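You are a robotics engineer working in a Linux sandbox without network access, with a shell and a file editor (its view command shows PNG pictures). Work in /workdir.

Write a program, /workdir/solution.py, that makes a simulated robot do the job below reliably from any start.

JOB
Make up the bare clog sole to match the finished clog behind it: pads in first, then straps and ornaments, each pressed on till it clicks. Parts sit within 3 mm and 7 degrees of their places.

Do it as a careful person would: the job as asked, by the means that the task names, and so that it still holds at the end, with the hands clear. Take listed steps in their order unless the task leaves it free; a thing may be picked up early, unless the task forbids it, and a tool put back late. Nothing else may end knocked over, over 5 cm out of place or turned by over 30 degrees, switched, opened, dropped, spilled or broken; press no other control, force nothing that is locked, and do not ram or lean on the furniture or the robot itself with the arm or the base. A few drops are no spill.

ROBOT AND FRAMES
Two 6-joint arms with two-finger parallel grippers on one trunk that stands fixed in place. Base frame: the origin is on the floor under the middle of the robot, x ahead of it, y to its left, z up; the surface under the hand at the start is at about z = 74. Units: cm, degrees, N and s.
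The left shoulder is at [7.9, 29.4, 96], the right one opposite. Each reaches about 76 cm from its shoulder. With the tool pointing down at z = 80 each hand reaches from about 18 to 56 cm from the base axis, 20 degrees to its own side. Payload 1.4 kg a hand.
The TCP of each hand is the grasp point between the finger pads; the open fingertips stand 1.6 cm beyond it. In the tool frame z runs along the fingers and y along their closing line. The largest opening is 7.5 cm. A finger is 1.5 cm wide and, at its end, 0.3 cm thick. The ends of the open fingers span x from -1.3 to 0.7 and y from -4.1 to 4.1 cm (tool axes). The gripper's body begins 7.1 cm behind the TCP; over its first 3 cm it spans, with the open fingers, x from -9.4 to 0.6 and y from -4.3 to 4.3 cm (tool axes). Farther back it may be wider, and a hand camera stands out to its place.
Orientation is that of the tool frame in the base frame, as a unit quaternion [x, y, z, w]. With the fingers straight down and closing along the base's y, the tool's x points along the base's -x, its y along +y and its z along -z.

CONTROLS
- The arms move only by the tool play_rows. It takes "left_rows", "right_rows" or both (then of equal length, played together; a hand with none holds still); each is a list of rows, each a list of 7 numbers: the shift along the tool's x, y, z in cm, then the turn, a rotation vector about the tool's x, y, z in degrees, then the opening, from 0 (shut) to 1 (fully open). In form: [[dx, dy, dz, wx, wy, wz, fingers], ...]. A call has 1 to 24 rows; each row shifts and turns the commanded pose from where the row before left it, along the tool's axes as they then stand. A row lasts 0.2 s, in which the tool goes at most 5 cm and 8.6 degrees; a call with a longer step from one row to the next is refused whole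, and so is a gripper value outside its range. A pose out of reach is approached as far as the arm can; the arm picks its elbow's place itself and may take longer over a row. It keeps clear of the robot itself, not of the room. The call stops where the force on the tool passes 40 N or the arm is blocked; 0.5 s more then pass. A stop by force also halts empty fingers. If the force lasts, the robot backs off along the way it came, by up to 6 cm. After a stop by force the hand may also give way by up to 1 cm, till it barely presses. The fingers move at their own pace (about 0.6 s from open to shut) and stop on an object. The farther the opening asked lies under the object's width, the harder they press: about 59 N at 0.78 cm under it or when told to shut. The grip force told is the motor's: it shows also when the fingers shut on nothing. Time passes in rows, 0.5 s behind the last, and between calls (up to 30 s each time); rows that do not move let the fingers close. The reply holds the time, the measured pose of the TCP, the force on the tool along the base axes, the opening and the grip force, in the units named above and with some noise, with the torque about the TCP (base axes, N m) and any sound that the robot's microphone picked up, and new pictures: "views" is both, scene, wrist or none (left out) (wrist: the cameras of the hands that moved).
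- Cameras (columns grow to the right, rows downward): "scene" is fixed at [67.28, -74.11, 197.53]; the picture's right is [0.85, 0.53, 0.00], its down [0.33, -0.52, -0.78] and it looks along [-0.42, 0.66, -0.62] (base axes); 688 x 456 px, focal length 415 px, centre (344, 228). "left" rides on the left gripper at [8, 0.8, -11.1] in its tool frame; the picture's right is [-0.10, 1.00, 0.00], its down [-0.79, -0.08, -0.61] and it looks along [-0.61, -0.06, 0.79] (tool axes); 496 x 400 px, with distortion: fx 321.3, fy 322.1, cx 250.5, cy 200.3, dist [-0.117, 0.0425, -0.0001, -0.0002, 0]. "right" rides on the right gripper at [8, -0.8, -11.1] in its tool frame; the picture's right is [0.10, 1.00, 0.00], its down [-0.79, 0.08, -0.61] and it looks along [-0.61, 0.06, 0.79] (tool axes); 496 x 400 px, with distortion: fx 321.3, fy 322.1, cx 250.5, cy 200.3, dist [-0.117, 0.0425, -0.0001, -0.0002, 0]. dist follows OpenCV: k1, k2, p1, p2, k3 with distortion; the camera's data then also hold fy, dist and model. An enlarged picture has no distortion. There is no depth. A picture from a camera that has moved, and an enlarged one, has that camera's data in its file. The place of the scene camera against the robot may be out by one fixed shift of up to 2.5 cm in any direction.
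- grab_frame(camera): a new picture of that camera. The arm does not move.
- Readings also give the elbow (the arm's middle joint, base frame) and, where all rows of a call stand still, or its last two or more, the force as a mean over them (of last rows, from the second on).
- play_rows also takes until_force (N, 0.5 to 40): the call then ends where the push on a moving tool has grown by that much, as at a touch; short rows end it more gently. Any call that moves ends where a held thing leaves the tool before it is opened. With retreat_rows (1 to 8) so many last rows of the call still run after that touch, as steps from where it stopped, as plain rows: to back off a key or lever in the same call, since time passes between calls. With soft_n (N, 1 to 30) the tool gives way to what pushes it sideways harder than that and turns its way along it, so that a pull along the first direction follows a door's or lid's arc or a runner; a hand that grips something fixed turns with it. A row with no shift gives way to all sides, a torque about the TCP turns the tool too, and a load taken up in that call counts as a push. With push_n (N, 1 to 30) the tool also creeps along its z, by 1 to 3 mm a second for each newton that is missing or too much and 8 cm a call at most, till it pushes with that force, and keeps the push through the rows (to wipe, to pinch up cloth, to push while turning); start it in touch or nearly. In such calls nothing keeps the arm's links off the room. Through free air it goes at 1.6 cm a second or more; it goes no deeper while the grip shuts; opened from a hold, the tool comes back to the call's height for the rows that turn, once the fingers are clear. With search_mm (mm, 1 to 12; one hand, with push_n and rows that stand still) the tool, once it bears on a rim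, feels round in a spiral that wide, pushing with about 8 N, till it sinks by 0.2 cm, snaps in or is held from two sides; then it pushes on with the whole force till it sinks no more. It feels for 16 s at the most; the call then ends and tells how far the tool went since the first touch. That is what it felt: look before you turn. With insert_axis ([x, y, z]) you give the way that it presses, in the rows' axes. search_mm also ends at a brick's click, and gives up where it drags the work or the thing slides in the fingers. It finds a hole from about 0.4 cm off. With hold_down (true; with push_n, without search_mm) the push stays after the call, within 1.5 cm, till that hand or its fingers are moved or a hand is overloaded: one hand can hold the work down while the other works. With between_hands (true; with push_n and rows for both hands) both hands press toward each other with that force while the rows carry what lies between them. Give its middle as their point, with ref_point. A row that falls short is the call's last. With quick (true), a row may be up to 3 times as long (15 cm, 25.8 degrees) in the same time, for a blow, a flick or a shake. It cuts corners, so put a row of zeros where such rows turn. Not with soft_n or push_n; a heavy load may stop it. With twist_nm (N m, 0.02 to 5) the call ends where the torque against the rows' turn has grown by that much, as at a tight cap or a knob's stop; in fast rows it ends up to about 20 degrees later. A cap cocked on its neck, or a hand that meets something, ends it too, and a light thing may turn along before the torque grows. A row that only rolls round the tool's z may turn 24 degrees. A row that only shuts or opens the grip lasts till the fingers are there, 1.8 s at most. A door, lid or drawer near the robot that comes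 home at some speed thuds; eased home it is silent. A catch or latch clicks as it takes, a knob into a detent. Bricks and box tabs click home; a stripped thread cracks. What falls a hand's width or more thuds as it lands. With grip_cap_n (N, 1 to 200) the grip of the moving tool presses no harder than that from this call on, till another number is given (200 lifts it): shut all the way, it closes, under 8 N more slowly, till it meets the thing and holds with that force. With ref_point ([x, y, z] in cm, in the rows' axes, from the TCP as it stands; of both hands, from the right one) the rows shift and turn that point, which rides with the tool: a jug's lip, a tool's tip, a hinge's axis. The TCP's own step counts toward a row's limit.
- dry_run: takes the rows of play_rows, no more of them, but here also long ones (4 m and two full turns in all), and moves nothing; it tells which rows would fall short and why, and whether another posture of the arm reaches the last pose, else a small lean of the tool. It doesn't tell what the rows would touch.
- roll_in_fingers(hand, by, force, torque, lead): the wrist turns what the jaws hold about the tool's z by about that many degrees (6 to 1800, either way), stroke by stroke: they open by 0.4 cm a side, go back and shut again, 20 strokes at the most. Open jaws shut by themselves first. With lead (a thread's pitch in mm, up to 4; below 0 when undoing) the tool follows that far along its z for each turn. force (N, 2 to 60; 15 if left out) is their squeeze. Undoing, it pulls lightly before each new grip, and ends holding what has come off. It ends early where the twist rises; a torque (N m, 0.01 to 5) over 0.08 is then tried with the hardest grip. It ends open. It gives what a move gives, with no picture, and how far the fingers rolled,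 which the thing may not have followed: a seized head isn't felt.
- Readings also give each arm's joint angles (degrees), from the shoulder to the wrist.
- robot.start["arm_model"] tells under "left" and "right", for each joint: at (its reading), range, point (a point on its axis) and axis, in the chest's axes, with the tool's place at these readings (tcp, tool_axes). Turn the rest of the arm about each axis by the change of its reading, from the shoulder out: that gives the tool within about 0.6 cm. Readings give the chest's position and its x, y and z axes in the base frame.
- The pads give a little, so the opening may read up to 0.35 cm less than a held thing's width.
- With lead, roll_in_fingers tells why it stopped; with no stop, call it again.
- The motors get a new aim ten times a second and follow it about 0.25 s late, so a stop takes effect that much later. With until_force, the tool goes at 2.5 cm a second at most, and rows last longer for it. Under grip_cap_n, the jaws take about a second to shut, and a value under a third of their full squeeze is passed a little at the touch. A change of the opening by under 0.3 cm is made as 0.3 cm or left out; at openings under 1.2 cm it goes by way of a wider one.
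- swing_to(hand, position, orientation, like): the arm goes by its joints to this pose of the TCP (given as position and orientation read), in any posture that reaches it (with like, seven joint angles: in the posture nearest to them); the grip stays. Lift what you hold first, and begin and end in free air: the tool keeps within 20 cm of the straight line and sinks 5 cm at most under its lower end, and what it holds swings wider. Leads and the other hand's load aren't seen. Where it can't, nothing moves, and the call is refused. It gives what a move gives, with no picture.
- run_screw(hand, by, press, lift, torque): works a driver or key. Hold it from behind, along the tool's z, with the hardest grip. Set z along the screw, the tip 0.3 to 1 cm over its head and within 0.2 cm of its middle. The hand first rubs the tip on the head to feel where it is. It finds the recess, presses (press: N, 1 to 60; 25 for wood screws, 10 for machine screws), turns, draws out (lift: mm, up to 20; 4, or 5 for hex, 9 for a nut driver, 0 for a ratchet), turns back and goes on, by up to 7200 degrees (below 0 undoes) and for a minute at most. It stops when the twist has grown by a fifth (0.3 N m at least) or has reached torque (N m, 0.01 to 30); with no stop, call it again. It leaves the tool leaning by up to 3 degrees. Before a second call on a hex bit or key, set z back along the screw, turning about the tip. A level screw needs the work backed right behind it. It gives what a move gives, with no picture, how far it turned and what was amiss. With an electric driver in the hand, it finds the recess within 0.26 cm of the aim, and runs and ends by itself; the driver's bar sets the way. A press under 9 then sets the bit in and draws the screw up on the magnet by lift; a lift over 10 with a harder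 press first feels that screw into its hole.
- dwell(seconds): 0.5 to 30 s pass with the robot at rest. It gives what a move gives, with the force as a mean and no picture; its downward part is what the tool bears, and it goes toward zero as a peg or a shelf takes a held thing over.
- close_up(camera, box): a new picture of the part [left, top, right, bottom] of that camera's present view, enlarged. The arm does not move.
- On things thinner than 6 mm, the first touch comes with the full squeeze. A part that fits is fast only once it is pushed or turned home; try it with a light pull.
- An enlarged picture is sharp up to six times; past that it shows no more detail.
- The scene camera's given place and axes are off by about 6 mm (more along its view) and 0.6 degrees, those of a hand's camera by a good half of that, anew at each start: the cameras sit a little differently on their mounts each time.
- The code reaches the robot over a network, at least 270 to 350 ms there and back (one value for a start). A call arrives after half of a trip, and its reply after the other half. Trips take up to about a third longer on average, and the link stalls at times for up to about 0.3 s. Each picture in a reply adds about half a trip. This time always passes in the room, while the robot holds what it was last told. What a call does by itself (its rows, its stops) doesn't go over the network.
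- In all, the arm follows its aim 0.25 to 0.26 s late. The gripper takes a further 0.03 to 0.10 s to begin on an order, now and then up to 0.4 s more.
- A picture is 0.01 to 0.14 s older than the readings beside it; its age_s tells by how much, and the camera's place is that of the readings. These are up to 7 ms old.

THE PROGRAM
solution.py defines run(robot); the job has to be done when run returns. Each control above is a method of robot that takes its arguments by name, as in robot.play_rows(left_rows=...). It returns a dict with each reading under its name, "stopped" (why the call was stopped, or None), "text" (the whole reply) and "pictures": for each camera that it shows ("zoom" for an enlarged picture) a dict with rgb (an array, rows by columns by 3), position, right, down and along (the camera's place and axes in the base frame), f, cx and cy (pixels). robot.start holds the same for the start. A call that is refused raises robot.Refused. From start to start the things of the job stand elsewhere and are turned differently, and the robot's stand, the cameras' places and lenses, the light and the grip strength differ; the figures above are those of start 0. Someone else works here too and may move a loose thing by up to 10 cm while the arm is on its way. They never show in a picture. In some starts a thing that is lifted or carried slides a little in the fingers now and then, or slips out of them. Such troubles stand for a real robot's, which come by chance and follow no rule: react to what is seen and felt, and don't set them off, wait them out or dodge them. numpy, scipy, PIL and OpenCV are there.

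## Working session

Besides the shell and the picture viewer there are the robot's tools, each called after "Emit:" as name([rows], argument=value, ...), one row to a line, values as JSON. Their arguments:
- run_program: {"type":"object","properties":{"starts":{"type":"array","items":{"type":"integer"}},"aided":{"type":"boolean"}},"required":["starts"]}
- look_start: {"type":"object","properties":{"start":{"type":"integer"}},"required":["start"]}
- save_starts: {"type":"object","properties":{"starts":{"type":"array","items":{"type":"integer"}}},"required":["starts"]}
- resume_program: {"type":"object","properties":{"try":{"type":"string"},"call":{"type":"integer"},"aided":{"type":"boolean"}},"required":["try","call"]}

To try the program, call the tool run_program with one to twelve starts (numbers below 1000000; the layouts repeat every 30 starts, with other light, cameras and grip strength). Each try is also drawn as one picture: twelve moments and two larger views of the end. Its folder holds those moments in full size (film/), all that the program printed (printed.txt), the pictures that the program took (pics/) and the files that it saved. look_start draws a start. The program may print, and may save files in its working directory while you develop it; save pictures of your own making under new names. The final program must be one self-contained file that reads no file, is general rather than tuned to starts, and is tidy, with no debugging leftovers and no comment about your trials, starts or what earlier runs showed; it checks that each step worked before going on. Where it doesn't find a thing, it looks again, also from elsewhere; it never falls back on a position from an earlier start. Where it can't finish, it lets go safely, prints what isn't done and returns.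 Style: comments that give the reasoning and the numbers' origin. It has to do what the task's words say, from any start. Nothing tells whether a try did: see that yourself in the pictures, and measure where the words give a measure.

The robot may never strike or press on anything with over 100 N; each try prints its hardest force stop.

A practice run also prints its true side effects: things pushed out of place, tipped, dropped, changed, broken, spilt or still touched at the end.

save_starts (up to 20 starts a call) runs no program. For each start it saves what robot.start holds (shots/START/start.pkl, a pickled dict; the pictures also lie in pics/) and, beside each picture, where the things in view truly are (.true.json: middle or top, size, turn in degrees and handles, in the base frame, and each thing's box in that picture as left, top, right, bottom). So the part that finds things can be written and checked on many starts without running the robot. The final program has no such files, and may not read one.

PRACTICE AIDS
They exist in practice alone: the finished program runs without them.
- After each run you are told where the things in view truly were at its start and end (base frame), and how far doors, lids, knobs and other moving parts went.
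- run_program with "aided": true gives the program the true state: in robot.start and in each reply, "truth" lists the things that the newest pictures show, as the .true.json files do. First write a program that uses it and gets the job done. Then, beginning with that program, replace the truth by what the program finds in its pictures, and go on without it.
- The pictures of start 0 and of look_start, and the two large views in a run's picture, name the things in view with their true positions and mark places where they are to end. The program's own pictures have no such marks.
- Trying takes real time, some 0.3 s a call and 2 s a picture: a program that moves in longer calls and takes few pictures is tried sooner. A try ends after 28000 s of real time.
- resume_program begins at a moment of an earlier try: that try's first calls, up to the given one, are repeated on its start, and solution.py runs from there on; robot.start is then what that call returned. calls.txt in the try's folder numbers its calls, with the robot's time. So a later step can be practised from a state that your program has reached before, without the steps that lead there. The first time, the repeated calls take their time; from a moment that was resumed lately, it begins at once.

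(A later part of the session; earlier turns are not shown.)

```bash
cd /workdir && cat src/e_find.py src/f_plan.py
```

```text
# ----------------------------------------------------------------------------- finding things

WORK_AREA = np.array([(12.0, -42.0), (88.0, 60.0)])      # what the two arms can reach of the bench


def fit_near(thing, shot, place, spread, reaches, others=()):
    """Refine a thing's pose from a guess in the base frame. The fit's `place` is the result there.

    The spread is given along the level, along the vertical, about the level and about the vertical.
    """
    camera, spread = shot.camera, np.repeat(spread, (2, 1, 2, 1))
    fit = Fit(thing, shot.view, inv(camera) @ place, inv(camera), spread, reaches, shot.hidden(others))
    fit.place = camera @ fit.pose
    return fit


def search_sole(sole, shot):
    """Find the sole anywhere in a picture: match its shape from above, then fit the best matches."""
    cell, corner, half = 0.5, np.array([0.0, -45.0]), 30
    x, y = np.meshgrid(corner[0] + cell * np.arange(200), corner[1] + cell * np.arange(230))
    points = apply(inv(shot.camera), np.stack([x, y, np.full_like(x, BENCH_Z + SOLE_HEIGHT)], -1))
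    pixels = shot.view.project(points)
    seen = (shot.view.holds(pixels, 1) & (np.linalg.norm(points[..., :2], axis=-1) < 1.2 * points[..., 2])
            & (sample(shot.hidden(), pixels) == 0)).astype(np.float32)
    colours = sample(shot.view.rgb, pixels)
    wood, mat = likeness("wood", colours) * seen, likeness("mat", colours) * seen
    inner = np.zeros((2 * half + 1, 2 * half + 1), np.float32)
    cv2.fillPoly(inner, [np.round(SOLE_OUTLINE / cell + half).astype(np.int32)], 1)
    around = cv2.dilate(inner, cv2.getStructuringElement(cv2.MORPH_ELLIPSE, (9, 9))) - inner
    matches = []
    for yaw in range(0, 180, 6):
        spin = cv2.getRotationMatrix2D((half, half), -yaw, 1)
        inside, ring = (cv2.warpAffine(m, spin, m.shape) for m in (inner, around))
        for flip in (1, -1):     # wood inside and mat around count for it, their opposites against it
            match = (cv2.matchTemplate(2 * wood - seen, inside[::flip, ::flip].copy(), cv2.TM_CCORR)
                     + cv2.matchTemplate(mat - 1.5 * wood, ring[::flip, ::flip].copy(), cv2.TM_CCORR))
            _, value, _, spot = cv2.minMaxLoc(match)
            matches.append((value, yaw + 90 - 90 * flip, corner + cell * (np.array(spot) + half)))
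    best, tried = None, []
    for _, yaw, spot in sorted(matches, key=lambda m: -m[0]):
        if len(tried) < 5 and not any(abs(wrap(yaw - a)) < 15 and np.linalg.norm(spot - b) < 4 for a, b in tried):
            tried.append((yaw, spot))
            guess = shift(*spot, BENCH_Z + SOLE_HEIGHT) @ turn(z=yaw)
            fit = fit_near(sole, shot, guess, (3, 1.5, 3, 10), (12, 8, 6, 4, 3, 2))
            on_bench = fit.place[2, 3] < guess[2, 3] + 0.6 * RISER[2]      # and so not the finished clog
            if on_bench and fit.score > 0.75 and fit.count > (best.count if best else 80):
                best = fit
                if best.score > 0.9:
                    break
    return best


def colour_mask(shot, colour):
    """Where the picture has a colour, with stitches filled in and thin fringes taken away."""
    mask, block = (likeness(colour, shot.view.rgb) > 0.5).astype(np.uint8), np.ones((3, 3))
    return cv2.morphologyEx(cv2.morphologyEx(mask, cv2.MORPH_CLOSE, block), cv2.MORPH_OPEN, block)


def fit_part(part, shot, place, spread, reaches, others=()):
    """As fit_near. `merit` also asks that the colour fills the outline and ends there; `shown` is the share in sight."""
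    fit = fit_near(part, shot, place, spread, reaches, others)
    free = 1 - shot.hidden(others, 1)
    drawn = part.solid.paint(shot.view, fit.pose, shot.view.blank())
    border = int(0.4 * shot.view.focal[0] / max(fit.pose[2, 3], 5)) + 1
    coloured = colour_mask(shot, part.colour) & free & cv2.dilate(drawn, np.ones((2 * border + 1,) * 2))
    inside = shot.view.holds(shot.view.project(apply(fit.pose, part.solid.points)), 0).mean()
    fit.shown = inside * (drawn & free).sum() / max(drawn.sum(), 1)
    face = part.face.paint(shot.view, fit.pose, shot.view.blank()) & free
    fit.cover = (face & coloured).sum() / max((face | coloured & (1 - drawn)).sum(), 1)
    fit.merit = fit.score * fit.cover
    return fit


def match_patch(part, shot, patch, floor, others):
    """The best fit of a part resting at height `floor` to a patch of its colour, or None.

    Every rest and heading is drawn over the patch; the two that cover it best are refined.
    """
    view, camera = shot.view, shot.camera
    to_camera, free = inv(camera), 1 - shot.hidden(others, 1)

    def drawn(place):
        return part.solid.paint(view, to_camera @ place, view.blank()) & free

    def ground(mask, z):
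        moments = cv2.moments(mask)
        ray = camera[:3, :3] @ view.rays(np.array([moments["m10"], moments["m01"]]) / max(moments["m00"], 1))
        return camera[:3, 3] + ray * (z - camera[2, 3]) / min(ray[2], -0.05)

    guesses, area = [], np.count_nonzero(patch)
    for rest in part.rests:
        middle = apply(rest, part.solid.points.mean(0))
        spot = ground(patch, floor + middle[2])
        if not (WORK_AREA[0] < spot[:2]).all() or not (spot[:2] < WORK_AREA[1]).all():
            return None
        for yaw in range(0, part.symmetry if lean(rest) < 45 else 360, 15):
            place = shift(*spot) @ turn(z=yaw) @ shift(*-middle) @ rest
            mask = drawn(place)
            if not 0.15 < np.count_nonzero(mask) / area < 6:
                break
            place = shift(*(spot - ground(mask, spot[2]))) @ place
            mask = drawn(place)
            guesses.append((np.count_nonzero(mask & patch) / np.count_nonzero(mask | patch), place))
    fits = [fit_part(part, shot, place, (1, 0.15, 0.5, 15), (6, 4, 3, 2), others)
            for cover, place in sorted(guesses, key=lambda g: -g[0])[:2] if cover > 0.45]
    return max(fits, key=lambda fit: fit.merit, default=None)


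def search_part(part, shot, floor, others=()):
    """Likely places of a part resting at height `floor`, best first. Known things (`others`) are left out."""
    mask = colour_mask(shot, part.colour) & (1 - shot.hidden(others, 1))
    count, labels, stats, _ = cv2.connectedComponentsWithStats(mask)
    fits = [match_patch(part, shot, (labels == i).astype(np.uint8), floor, others)
            for i in range(1, count) if stats[i, 4] > 40]
    return sorted((fit for fit in fits if fit and fit.merit > 0.35 and fit.shown > 0.6), key=lambda fit: -fit.merit)


# ----------------------------------------------------------------------------- planning

HOVER = 2.5          # the last look before a grip or a fit is from this far above it
BACK_OUT = 3.0       # having let go, the fingers first draw back this far along their length


class Block:
    """A box that is only ever in the way."""

    def __init__(self, place, low, high):
        self.pose, self.boxes = place, [(np.array(low), np.array(high))]
        corners = np.array([(high[0], high[1]), (low[0], high[1]), (low[0], low[1]), (high[0], low[1])])
        self.paint = Solid.prism(corners, [(low[2], 1), (high[2], 1)]).paint


def gap_between(thing, balls):
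    """The least gap between a thing's boxes and balls (x, y, z, radius in the base frame)."""
    points, gap = apply(inv(thing.pose), balls[:, :3]), np.inf
    for low, high in thing.boxes:
        out = np.maximum(low - points, points - high)
        gap = min(gap, (np.linalg.norm(np.maximum(out, 0), axis=1) + np.minimum(out.max(1), 0) - balls[:, 3]).min())
    return gap


class Bench:
    """What is known to lie where."""

    def __init__(self):
        self.pads, self.straps, self.ornaments = make_parts()
        self.parts = self.pads + self.straps + self.ornaments
        self.sole = Sole(self.parts)
        self.pattern = []         # the riser and the finished clog on it
        self.mat = np.zeros((WORK_AREA[1] - WORK_AREA[0]).astype(int), np.uint8)      # 1 cm cells seen to be mat
        self.mat_outline = None
        # The plate that the arms stand on and the mast, as the scene camera shows them.
        self.robot = [Block(np.eye(4), (-20, -48, 80), (11, 48, 92)), Block(np.eye(4), (-20, -4, 80), (3, 4, 200))]
        # Things may be moved unseen, so hands travel above them all: at first above the finished clog.
        self.ceiling = BENCH_Z + RISER[2] + CLOG_HEIGHT

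    def things(self, *without):
        return [t for t in [self.sole] + self.parts + self.pattern if t.pose is not None and t not in without]

    def known(self, *without):
        return [(thing, thing.pose) for thing in self.things(*without)]

    def loose(self):
        return [part for part in self.parts if not part.seated]

    def clearance(self, balls, *without):
        return min(gap_between(thing, balls) for thing in self.things(*without) + self.robot)

    def in_front(self, thing, place, shot):
        """The known things that may hide some of a thing at this place from the camera."""
        ends, eye = apply(place, thing.solid.points[::5]), shot.camera[:3, 3]
        ends = ends[ends[:, 2] > ends[:, 2].mean()]
        points = np.vstack([eye + share * (ends - eye) for share in np.linspace(0.3, 0.97, 16)])
        return [(other, other.pose) for other in self.things(thing)
                if gap_between(other, np.c_[points, np.zeros(len(points))]) < 0]

    def note_mat(self, shot):
        cells = np.moveaxis(np.indices(self.mat.shape), 0, -1) + WORK_AREA[0] + 0.5
        points = apply(inv(shot.camera), np.dstack([cells, np.full(self.mat.shape, BENCH_Z)]))
        pixels = shot.view.project(points)
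        seen = shot.view.holds(pixels) & (np.linalg.norm(points[..., :2], axis=-1) < points[..., 2])
        self.mat |= seen & (sample(colour_mask(shot, "mat") & (1 - shot.hidden()), pixels) > 0)
        cells = np.argwhere(cv2.erode(self.mat, np.ones((3, 3))))
        if len(cells):
            self.mat_outline = cv2.convexHull((cells + WORK_AREA[0] + 0.5).astype(np.float32))

    def beyond_mat(self, points):
        """How far the farthest of these points lies outside the mat. There stand other people's things."""
        return max((-cv2.pointPolygonTest(self.mat_outline, tuple(map(float, p[:2])), True) for p in points), default=0)


def moved_balls(place, balls):
    return np.c_[apply(place, balls[:, :3]), balls[:, 3]]


def part_balls(part):
    return np.c_[part.solid.points[::5], np.zeros(len(part.solid.points[::5]))]


def grip_from_above(tilt, lowest, band):
    """Tool pose whose fingers close along y, reach down to `lowest`, and bear on a band of heights around x = 0."""
    tool = turn(y=-tilt) @ DOWN
    (z0, front, back0, _), (z1, _, back1, _) = Fingers.SECTIONS[:2]
    along, across = (k.ravel() for k in np.mgrid[0:1:30j, 0:1:15j])
    width = front - back0 - (back1 - back0) * along
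    face = apply(tool, np.c_[front - across * width, 0 * along, z0 + (z1 - z0) * along])
    rise = lowest - face[:, 2].min()
    bearing = (face[:, 2] + rise > band[0]) & (face[:, 2] + rise < band[1])
    return shift(-np.average(face[bearing, 0], weights=width[bearing]), 0, rise) @ tool


class Grasp:
    """A way to hold a part: the tool's pose in the part's frame, the width held and the opening before."""

    def __init__(self, tool, width):
        self.tool, self.width, self.opening = tool, width, width and min(width + 1.6, FULL_OPENING)

    def spun(self, angle):
        return Grasp(turn(z=angle) @ self.tool, self.width)

    def centred(self, held):
        """Where a part that stood at `held` in the tool's frame is once the fingers have shut on it."""
        x, _, z, _, pitch, _ = unstep(held @ self.tool)
        return step((x, 0, z, 0, pitch, 0)) @ inv(self.tool)


def top_grasps(part, tilt):
    """The grips for seating a part. They leave free as much of a pad or ornament as has to go in first."""
    if isinstance(part, Strap):      # across the crown, so that both feet are pushed alike
        return [Grasp(turn(z=90) @ grip_from_above(tilt, part.height - 1.3, (part.height - 0.4, part.height)), part.width)]
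    if isinstance(part, Pad):
        tool = grip_from_above(tilt, 0.42, (0, part.height))
        return [Grasp(tool, part.width), Grasp(turn(z=90) @ tool, part.length)]
    return [Grasp(turn(z=spin) @ grip_from_above(tilt, 0.22, (0, part.height)), part.width)
            for spin in range(0, part.symmetry, 30)]


def short_grasps(strap, tilt):
    """Grips across a strap short of its crown, which reach that much farther. They won't do for pressing it home."""
    return [Grasp(shift(0, -short, -0.1 * short ** 2) @ grasp.tool, grasp.width)
            for grasp in top_grasps(strap, tilt) for short in (0.8, 1.6)]


def fingertip_holds(part, tilt):
    """The shut fingertips on a flat part's top, 0.9 inside its near edge, for drawing it nearer."""
    holds = []
    for spin in range(0, part.symmetry, 15):
        edge = (part.rim[0] @ rot((0, 0, spin)))
        edge = edge[edge[:, 0].argmin(), :2]
        tip = shift(*edge * max(1 - 0.9 / np.linalg.norm(edge), 0), part.height)
        holds.append(Grasp(turn(z=spin) @ tip @ turn(y=-tilt) @ DOWN @ shift(-Fingers.SECTIONS[0][1], 0, -TIP), 0))
    return holds


def leg_grasp(strap, side, facing, tilt):
    """The grip on the straight part of one leg of a lying strap."""
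    tool = shift(1.2, side * strap.half_span) @ turn(z=facing) @ grip_from_above(tilt, 1.0, (0, 2))
    return Grasp(inv(LYING) @ tool, 0.4)


class Move:
    """One arm takes a part and brings it to `to`: a pose on the mat, or in the sole's frame if it is `home`."""

    def __init__(self, arm, grasp, to, home):
        self.arm, self.grasp, self.to, self.home = arm, grasp, to, home


class Planner:
    """Chooses the arm and the grip. The tool can only lean about its closing line, which keeps the
    fingers flat on the part; leaning forwards adds up to 17 cm of reach."""

    TILTS = (-16, -8, 0, 8, 16, 23, 30, 36, 41)      # at 41 degrees the camera is 3 cm above the mat
    STRAP_TILTS = TILTS + (48, 55)                    # a strap is held higher up
    DRAG_TILTS = (36, 41, 44, 47)
    # A lying strap is taken with the tool leaning 46 degrees over its crown, and turned up till it is
    # 6 degrees short of upright: that leaves the camera, then the gripper, 2 cm above the mat. It
    # drops the rest by itself, as the highest strap does from anywhere within 15 degrees.
    RIGHTING_TILT = 46
    NEARLY_UP = shift(x=1) @ turn(y=6) @ shift(x=-1)
    AWKWARD = 13.0            # the cost of a grip at about 64 cm from the shoulder
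    EXTRA_MOVE = 4.0          # the cost of putting a part down and taking it up again

    def __init__(self, arms, bench):
        self.arms, self.bench = arms, bench
        self.failed = []      # (part, arm, lean of the tool) of moves that went wrong

    def cost(self, arm, part, place, grasp, slack=False):
        """How awkward it is to hold the part there, coming from above and backing out; infinite if impossible.

        A plan keeps margins in hand; with `slack`, as it is carried out, they may be used up.
        """
        tool, margin, least_gap = place @ grasp.tool, *((1.0, -0.3) if slack else (4.0, 0.15))
        q, backed = arm.solve(tool, None, margin), tool @ shift(z=-BACK_OUT)
        around = [] if q is None else [arm.solve(at, q, margin) for at in (shift(z=HOVER) @ tool, backed)]
        if q is None or any(angles is None for angles in around):
            return np.inf
        elbow = min(angles[2] for angles in around + [q])      # near 0 the arm is stretched, and clumsy
        balls = np.vstack([moved_balls(at, Fingers(grasp.opening).balls) for at in (tool, backed)])
        under = [self.bench.sole, getattr(part, "strap", None)] if place[2, 3] > BENCH_Z + 2 else []
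        gap = min(self.bench.clearance(balls, part, *under), (balls[:, 2] - BENCH_Z - balls[:, 3])[balls[:, 3] > 1].min() - 1)
        if gap < least_gap:
            return np.inf
        outside = self.bench.beyond_mat(balls[(balls[:, 3] > 1.4) & (balls[:, 2] - balls[:, 3] < BENCH_Z + 7)])
        failures = sum(p is part and a is arm and abs(angle - lean(tool)) < 4 for p, a, angle in self.failed)
        return ((max(55 - elbow, 0) / 12) ** 2 + (q[5] / 90) ** 2 + ((q[4] - 90) / 35) ** 2 + (180 - lean(tool)) / 20
                + 2 * max(1 - gap, 0) + max(outside - 2, 0) + 2 * failures)

    def cheapest(self, arm, part, place, grasp):
        """The cost and turn of the best of the part's like-looking headings."""
        return min((self.cost(arm, part, place @ turn(z=spin), grasp), spin) for spin in range(0, 360, part.symmetry))

    def ways_to_hold(self, part, place, tilts, grasps=top_grasps):
        """(cost, arm, grasp) for an upright part, the cheapest first."""
        ways = [(cost + grasp.width / 4, arm, grasp.spun(spin)) for arm in self.arms for tilt in tilts
                for grasp in grasps(part, tilt) for cost, spin in [self.cheapest(arm, part, place, grasp)]]
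        return sorted((way for way in ways if way[0] < np.inf), key=lambda way: way[0])

    def ways_to_take_lying(self, strap, place, facings, tilts):
        ways = [(self.cost(arm, strap, place, grasp), arm, grasp)
                for arm in self.arms for side in (-1, 1) for facing in facings for tilt in tilts
                for grasp in [leg_grasp(strap, side, facing, tilt)]]
        return sorted((way for way in ways if way[0] < np.inf), key=lambda way: way[0])

    def ways_to_seat(self, part):
        """A leaning tool sees the seat badly and can't press hard, so here its lean counts for more."""
        seat = self.bench.sole.pose @ part.seat
        return sorted(((cost + ((180 - lean(grasp.tool)) / 18) ** 2, arm, grasp)
                       for cost, arm, grasp in self.ways_to_hold(part, seat, self.TILTS)), key=lambda way: way[0])

    def straight_home(self, part, place, seatings):
        """The cost and the best single move from there to the part's seat."""
        best = (np.inf, None)
        for cost, arm, grasp in seatings:
            if cost < best[0]:
                more, spin = self.cheapest(arm, part, place, grasp)
                if cost + more < best[0]:
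                    best = (cost + more, Move(arm, grasp.spun(spin), part.seat @ turn(z=-spin), True))
        return best

    def to_the_mat(self, part, start, ways, rest, onward):
        """The cost and the best move to a free spot of the mat, `onward` being the cost of going on from there."""
        sole, best, usable = self.bench.sole, (np.inf, None), 0
        spots = [start] + [np.array((x, y)) for x in range(24, 60, 4) for y in range(-24, 44, 4)]

        def detour(spot):       # both arms work best 35 cm from their shoulders
            return (np.linalg.norm(spot - start) / 20 + np.linalg.norm(spot - sole.pose[:2, 3]) / 40
                    + sum(max(np.linalg.norm(spot - arm.points[0, :2]) - 42, 0) for arm in {way[1] for way in ways[:1]}) / 6)

        for spot in sorted(spots, key=detour) if ways else []:
            if self.bench.clearance(np.array([(*spot, BENCH_Z + 1, 0)]), part) < 4:
                continue
            options = []
            for yaw in range(0, 360, 30):
                place = shift(*spot, BENCH_Z) @ turn(z=yaw) @ rest
                balls = moved_balls(place, part_balls(part))
                if self.bench.clearance(balls, part) > 2.5 and self.bench.beyond_mat(balls[::4]) < 0:
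                    options += [(cost + self.cost(arm, part, place, grasp), Move(arm, grasp, place, False))
                                for cost, arm, grasp in ways[:3]]
            options = [(cost + detour(spot) + onward(move.to), move)
                       for cost, move in sorted(options, key=lambda option: option[0])[:6] if cost < np.inf]
            best = min([best] + options, key=lambda option: option[0])
            usable += any(cost < np.inf for cost, _ in options)
            if usable == 8:
                break
        return best

    def way_to_drag(self, part):
        """A move that draws a flat part 6 cm over the mat, about towards the arm's shoulder."""
        for _, arm, hold in self.ways_to_hold(part, part.pose, self.DRAG_TILTS, fingertip_holds)[:6]:
            towards = unit((arm.points[0] - part.pose[:3, 3]) * (1, 1, 0))
            for swerve in (0, -25, 25, -50, 50):
                places = [shift(*rot((0, 0, swerve)) @ towards * length) @ part.pose for length in (2, 4, 6)]
                if all(self.bench.clearance(moved_balls(place, part_balls(part)), part) > 1
                       and self.cost(arm, part, place, hold) < np.inf for place in places):
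                    return Move(arm, hold, places[-1], False)
        return None

    def next_move(self, part):
        start, seatings = part.pose[:2, 3], self.ways_to_seat(part)
        if not seatings:
            raise Setback("no arm reaches its seat")

        def home_from(place):
            return self.straight_home(part, place, seatings[:4])[0]

        def ways_to_right(place):
            return self.ways_to_take_lying(part, place, [180], [self.RIGHTING_TILT])

        if lean(part.pose) < 45:
            cost, move = self.straight_home(part, part.pose, seatings)
            if cost > seatings[0][0] + self.EXTRA_MOVE + 2:      # it may be better to hand it on by way of the mat
                strap = isinstance(part, Strap)
                ways = self.ways_to_hold(part, part.pose, self.STRAP_TILTS if strap else self.TILTS)
                awkward = not ways or ways[0][0] > self.AWKWARD
                if awkward and strap:
                    ways = self.ways_to_hold(part, part.pose, self.STRAP_TILTS, short_grasps) or ways
                relay_cost, relay = self.to_the_mat(part, start, ways, np.eye(4), home_from)
                move = relay if relay_cost + self.EXTRA_MOVE / 2 < cost else move
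                if awkward and not strap:
                    move = self.way_to_drag(part) or move
        else:
            _, move = self.to_the_mat(part, start, ways_to_right(part.pose), self.NEARLY_UP,
                                      lambda place: min(home_from(place @ inv(self.NEARLY_UP)), 40))
            if not move:      # no room or reach to right it where it is: lay it down elsewhere first
                _, move = self.to_the_mat(part, start, self.ways_to_take_lying(part, part.pose, [0, 180], self.TILTS), LYING,
                                          lambda place: min([way[0] for way in ways_to_right(place)], default=np.inf))
        if not move:
            raise Setback("no arm reaches it")
        return move

    def way_out(self, arm):
        """A move that puts down what the arm holds, standing or lying as it now hangs."""
        part, place = arm.part, arm.tool() @ arm.held
        ways = [(0, arm, Grasp(inv(arm.held), arm.gap))]
        for rest in sorted(part.rests + (self.NEARLY_UP,), key=lambda rest: abs(lean(rest) - lean(place))):
            _, move = self.to_the_mat(part, place[:2, 3], ways, rest, lambda place: 0)
            if move:
                return move
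        raise Setback("there is nowhere to put it down")
```

```bash
cd /workdir && cat src/g_survey.py
```

```text
# ----------------------------------------------------------------------------- getting about and looking


class Survey:
    """Moves the hands through free air, and finds out with their cameras where everything is."""

    # Spots to look at, each seen with about 15 cm around it: first the middle of the mat, then its margins.
    SPOTS = [(44, 12), (30, 8), (58, 10), (56, 34), (42, 36), (28, 34), (28, -12), (42, -12), (56, -12),
             (68, -10), (56, -28), (40, -30), (24, -26), (20, 0), (20, 22), (24, 46), (42, 50), (60, 48),
             (70, 36), (68, 22), (66, 2)]

    def __init__(self, robot):
        self.arms = self.left, self.right = Arm(robot, "left"), Arm(robot, "right")
        self.bench = Bench()
        self.busy = list(self.arms)      # the arms that aren't parked
        self.sole_in_doubt = True

    def gaps(self, arm, q, opening=None):
        """How far the hand and its load would be from the known things, and above the ceiling."""
        balls = Fingers(max(arm.opening, opening or 0, arm.gap)).balls
        if arm.part:
            balls = np.vstack([balls, moved_balls(arm.held, part_balls(arm.part))])
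        balls = moved_balls(arm.tool(q), balls)
        return self.bench.clearance(balls, arm.part), (balls[:, 2] - balls[:, 3]).min() - self.bench.ceiling

    def way_up(self, arm, q, opening=None):
        """Angles that lead from these to above the ceiling.

        Backing out along the fingers keeps their place in the camera's view; where something is in
        the way of that, the hand goes straight up, and beyond its reach it raises the shoulder.
        """
        path = [q]
        while len(path) < 20:
            q = path[-1]
            tool, (gap, over) = arm.tool(q), self.gaps(arm, q, opening)
            if over > 1 and gap > 1.5:
                break
            steps = [arm.solve(goal, q, 1.0) for goal in (tool @ shift(z=-2), shift(z=2) @ tool)] + [q - (0, 2.5, 0, 0, 0, 0)]
            path.append(max((q for q in steps if q is not None), key=lambda q: min(self.gaps(arm, q, opening)[0], 1.5)))
        return path

    def go(self, arm, path, opening=None):
        arm.follow(path, opening, learn=False)
        if arm.stopped:
            raise Setback("the arm was stopped on its way")

    def travel(self, arm, goal, opening=None):
        """Rise and go to these angles by the joints, with the shoulder raised as far as is needed to clear all."""
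        rise = self.way_up(arm, arm.q)
        if len(rise) > 1:
            self.go(arm, rise[1:])
        routes = [(arm.q + up, goal + up) for degrees in (0, 3, 6, 10, 15, 22) for up in [np.array([0, -degrees, 0, 0, 0, 0])]]
        # Close to the shoulder there is no room to raise it: there the hand goes round, 32 cm out and 22 up.
        routes += [(np.r_[arm.q[0], 10, 90, 80, 90, q6], np.r_[goal[0], 10, 90, 80, 90, goal[5]]) for q6 in (arm.q[5], goal[5])]
        best = (-np.inf, None)
        for route in routes:
            path = []
            for a, b in zip((arm.q, *route), (*route, goal)):
                way = difference(arm.tool(b), arm.tool(a))
                count = int(np.ceil(max(np.linalg.norm(way[:3]) / 3, np.abs(b - a).max() / 6.5)))
                path += [a + (b - a) * (i + 1) / count for i in range(count)]
            room = min(min(np.subtract(self.gaps(arm, q, opening), (1, 0))) - 5 * (not arm.allows(q, 0)) for q in path + [goal])
            best = max(best, (room, path), key=lambda option: option[0])
            if room > 0:
                break
        self.go(arm, best[1] + [goal], opening)

    def use(self, arm):
        """Only one arm is over the work at a time; the other waits beside its shoulder, 22 cm up."""
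        for other in self.busy:
            if other is not arm:
                self.travel(other, other.solve(shift(26, 1.37 * other.points[0, 1], BENCH_Z + 23) @ DOWN))
        self.busy = [arm] if arm else []

    def look(self, arm, point, distance, yaw=0, tilt=0, roll=0):
        """A picture with the point a little above the fingertips, from as near the wished angles as can be."""
        out = np.asarray(point) - arm.points[0]
        bearing = np.degrees(np.arctan2(out[1], out[0]))
        for _, more, lean_more, scale in sorted((abs(a) / 2 + abs(b) + 60 * abs(c - 1), a, b, c) for a in (0, -25, 25)
                                                for b in range(-24, 57, 8) for c in (1, 0.85, 1.2, 1.45)):
            tool = turn(z=bearing) @ turn(y=-tilt - lean_more) @ turn(x=roll) @ turn(z=yaw + more) @ DOWN
            tool = shift(*(point - apply(tool @ arm.mount, scale * distance * unit(np.array([0, -0.3, 1]))))) @ tool
            q = arm.solve(tool)
            if q is not None and tilt + lean_more < 45 and min(self.gaps(arm, q)) > 2:
                self.use(arm)
                self.travel(arm, q, None if arm.part else 0.5)
                shot = arm.shoot()
                self.bench.note_mat(shot)
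                return shot
        return None

    def look_at(self, point, distance, yaw=0):
        """As look, with the nearer arm if it can."""
        for arm in sorted(self.arms, key=lambda arm: np.linalg.norm(arm.points[0] - point) - 8 * (arm in self.busy)):
            shot = self.look(arm, point, distance, yaw)
            if shot:
                return shot
        return None

    def shots(self, spots, z=BENCH_Z):
        for spot in spots:
            shot = self.look_at(np.array([*spot, z]), 32)
            if shot:
                yield shot

    def find_sole(self):
        sole = self.bench.sole
        spots = ([] if sole.pose is None else [sole.pose[:2, 3]]) + self.SPOTS
        for shot in self.shots(spots, BENCH_Z + SOLE_HEIGHT):
            fit = search_sole(sole, shot)
            if fit:
                self.sole_in_doubt = False
                return sole.put(fit.place)
        raise Setback("the sole is nowhere to be seen")

    def calibrate(self):
        """Show each camera its own fingers and the sole from seven sides."""
        sole = self.bench.sole
        for _ in range(4):
            self.find_sole()
            sightings, finger_fits = [], []
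            for arm in sorted(self.arms, key=lambda arm: arm not in self.busy):
                for yaw, tilt, roll, distance in ((0, 0, 0, 28), (50, 10, 0, 28), (75, 25, 12, 28), (10, 30, 20, 36),
                                                  (-10, 30, -20, 28), (-75, 20, -12, 28), (-45, 0, 0, 34)):
                    shot = self.look(arm, sole.pose[:3, 3], distance, yaw, tilt, roll)
                    fit = shot and fit_near(sole, shot, sole.pose, (2, 1.5, 3, 4), (24, 16, 10, 6, 4, 3, 2))
                    if shot and fit.score < 0.8:
                        fit = search_sole(sole, shot)
                    if fit:
                        sightings.append((shot, fit))
                        sole.put(fit.place)
                finger_fits += [(arm, fit) for fit in self.see_fingers(arm)]
            if all(sum(shot.arm is arm for shot, _ in sightings) >= 4 for arm in self.arms):
                place, miss = calibrate(self.arms, sightings, finger_fits)
                sole.put(place)
                if miss < 0.4:       # more than that, and the sole was moved meanwhile
                    return
        raise Setback("the cameras could not be calibrated")

    def see_fingers(self, arm):
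        """Fits of the fingers' outline. Wide open, their distance apart also tells how far away they are."""
        arm.set_fingers(FULL_OPENING)
        shot = arm.shoot()
        tool, spread = inv(arm.mount), (0.4, 0.4, 0.4, 0.3, 0.3, 0.3)
        fit = Fit(shot.fingers, shot.view, tool, tool, spread, (14, 10, 6, 4, 3, 2))
        if fit.score < 0.6:
            return []
        zoom = arm.zoom(shot, arm.tool()[:3, 3], 11)
        return [Fit(zoom.fingers, zoom.view, tool, tool, spread, (4, 3, 2), start=fit.pose)]

    def close_up(self, shot, part, place):
        return shot.arm.zoom(shot, apply(place, part.solid.points.mean(0)), 1.6 * np.ptp(part.solid.points, axis=0).max() + 3)

    def confirm(self, part, shot, place):
        """Refit a likely part in an enlarged picture; gives its pose if it fits well, and better than the other pad."""
        zoom, others = self.close_up(shot, part, place), self.bench.in_front(part, place, shot)
        rivals = [pad for pad in self.bench.pads if isinstance(part, Pad) and pad is not part and not pad.seated]
        fits = [fit_part(kind, zoom, place, (0.5, 0.2, 1, 10), (12, 8, 5, 3, 2), others) for kind in [part] + rivals]
        return fits[0].place if fits[0].merit > 0.45 and fits[0].merit >= max(fit.merit for fit in fits) else None

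    def find_pattern(self, clog):
        """Find the finished clog behind the sole, by way of its red or its blue strap."""
        x, y = self.bench.sole.pose[:2, 3]
        top = BENCH_Z + RISER[2] + SOLE_HEIGHT
        for shot in self.shots([(max(x + 18, 60) + a, y + b) for a in (0, 8, -8) for b in (0, -12, 12)], top):
            guesses = [fit.place @ turn(z=spin) @ inv(strap.seat) for strap in clog.parts[-2:] for spin in (0, 180)
                       for fit in search_part(strap, shot, top - strap.depth)[:1] if lean(fit.place) < 45]
            fits = [fit_near(clog, shot, guess, (1, 0.3, 1, 6), (12, 8, 6, 4, 3, 2)) for guess in guesses]
            fit = max(fits, key=lambda fit: fit.count, default=None)
            if fit and fit.score > 0.45 and fit.count > 50:
                return clog.put(fit.place)
        raise Setback("the finished clog is nowhere to be seen")

    def read_pattern(self):
        """Read off which strap of the finished clog carries the flower, and how that is turned."""
        bench = self.bench
        pads, straps, (*_, flower) = make_parts()
        clog, half = Sole(pads + straps), np.array(RISER) / 2
        for part in clog.parts:
            part.seated = True
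        self.find_pattern(clog)
        bench.pattern = [Block(clog.pose, (-half[0], -half[1], -RISER[2] - SOLE_HEIGHT), (half[0], half[1], 0)),
                         Block(clog.pose, (-0.5, -4.5, 0), (10.2, 4.5, 6.4))]
        bench.ceiling = BENCH_Z + CLOG_HEIGHT
        for distance, yaw in ((24, 0), (30, 30), (30, -30), (38, 0)):
            crown = apply(straps[1].pose, (0, 0, straps[1].height + 1))
            shot = self.look_at(crown, distance, yaw)
            if shot:
                clog.put(fit_near(clog, shot, clog.pose, (1, 0.5, 1, 3), (14, 10, 6, 4, 3, 2)).place)
                zoom = shot.arm.zoom(shot, crown, 13)
                fits = [(fit_part(flower, zoom, strap.pose @ shift(z=strap.height) @ turn(z=spin), (0.5, 0.4, 1, 15),
                                  (20, 12, 8, 5, 3, 2)), i) for i, strap in enumerate(straps) for spin in (0, 15, 30, 45)]
                fit, chosen = max(fits, key=lambda pair: pair[0].merit)
                if fit.merit > 0.4 and fit.shown > 0.9:
                    break
        else:
            raise Setback("the finished clog's ornaments can't be made out")
        *brass, flower = bench.ornaments
        for i, strap in enumerate(bench.straps):
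            ornament = flower if i == chosen else brass.pop()
            ornament.strap, ornament.seat = strap, strap.seat @ shift(z=strap.height + 0.06)
        # From this far the turn reads to about 3 degrees, so the nearest round angle is taken.
        flower.seat = flower.seat @ turn(z=round(wrap(heading(inv(clog.pose) @ fit.place), 60), -1))

    def missing(self):
        held = [arm.part for arm in self.arms]
        bench = self.bench      # the big parts come first, since they carry brass too
        return [part for part in bench.straps + bench.pads + bench.ornaments if part.pose is None and part not in held]

    def scan(self, shot):
        """Look in a picture for the parts whose place isn't known."""
        for part in self.missing():
            for fit in search_part(part, shot, BENCH_Z, self.bench.known())[:3]:
                part.pose = self.confirm(part, shot, fit.place)
                if part.pose is not None:
                    break

    def has_gone(self, thing, colour, shot):
        """Whether a picture shows the place of a thing, but hardly any of its colour there."""
        seen = inv(shot.camera) @ thing.pose
        points = apply(seen, thing.solid.points)
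        if points[:, 2].min() < 6 or shot.view.holds(shot.view.project(points)).mean() < 0.7:
            return False
        drawn = thing.solid.paint(shot.view, seen, shot.view.blank())
        shown = drawn & (1 - shot.hidden(self.bench.in_front(thing, thing.pose, shot)))
        return shown.sum() > 0.6 * drawn.sum() and (shown & colour_mask(shot, colour)).sum() < 0.15 * shown.sum()

    def update(self, shot):
        """Someone may have moved things: forget those that a picture shows to be gone, and look for them in it."""
        for part in self.bench.loose():
            if part.pose is not None and self.has_gone(part, part.colour, shot):
                part.lose(part.pose[:3, 3])
        self.scan(shot)

    def find_parts(self, wanted):
        """Look for the missing parts, first where they were last. Only `wanted` has to be found."""
        spots = [part.last for part in self.missing() if part.last is not None]
        shots = self.shots(spots + self.SPOTS * (wanted.pose is None))
        while self.missing() and (shot := next(shots, None)):
            self.scan(shot)
        for part in self.missing():
            part.last = None
        if wanted.pose is None:
            raise Setback("it is nowhere to be seen")
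```

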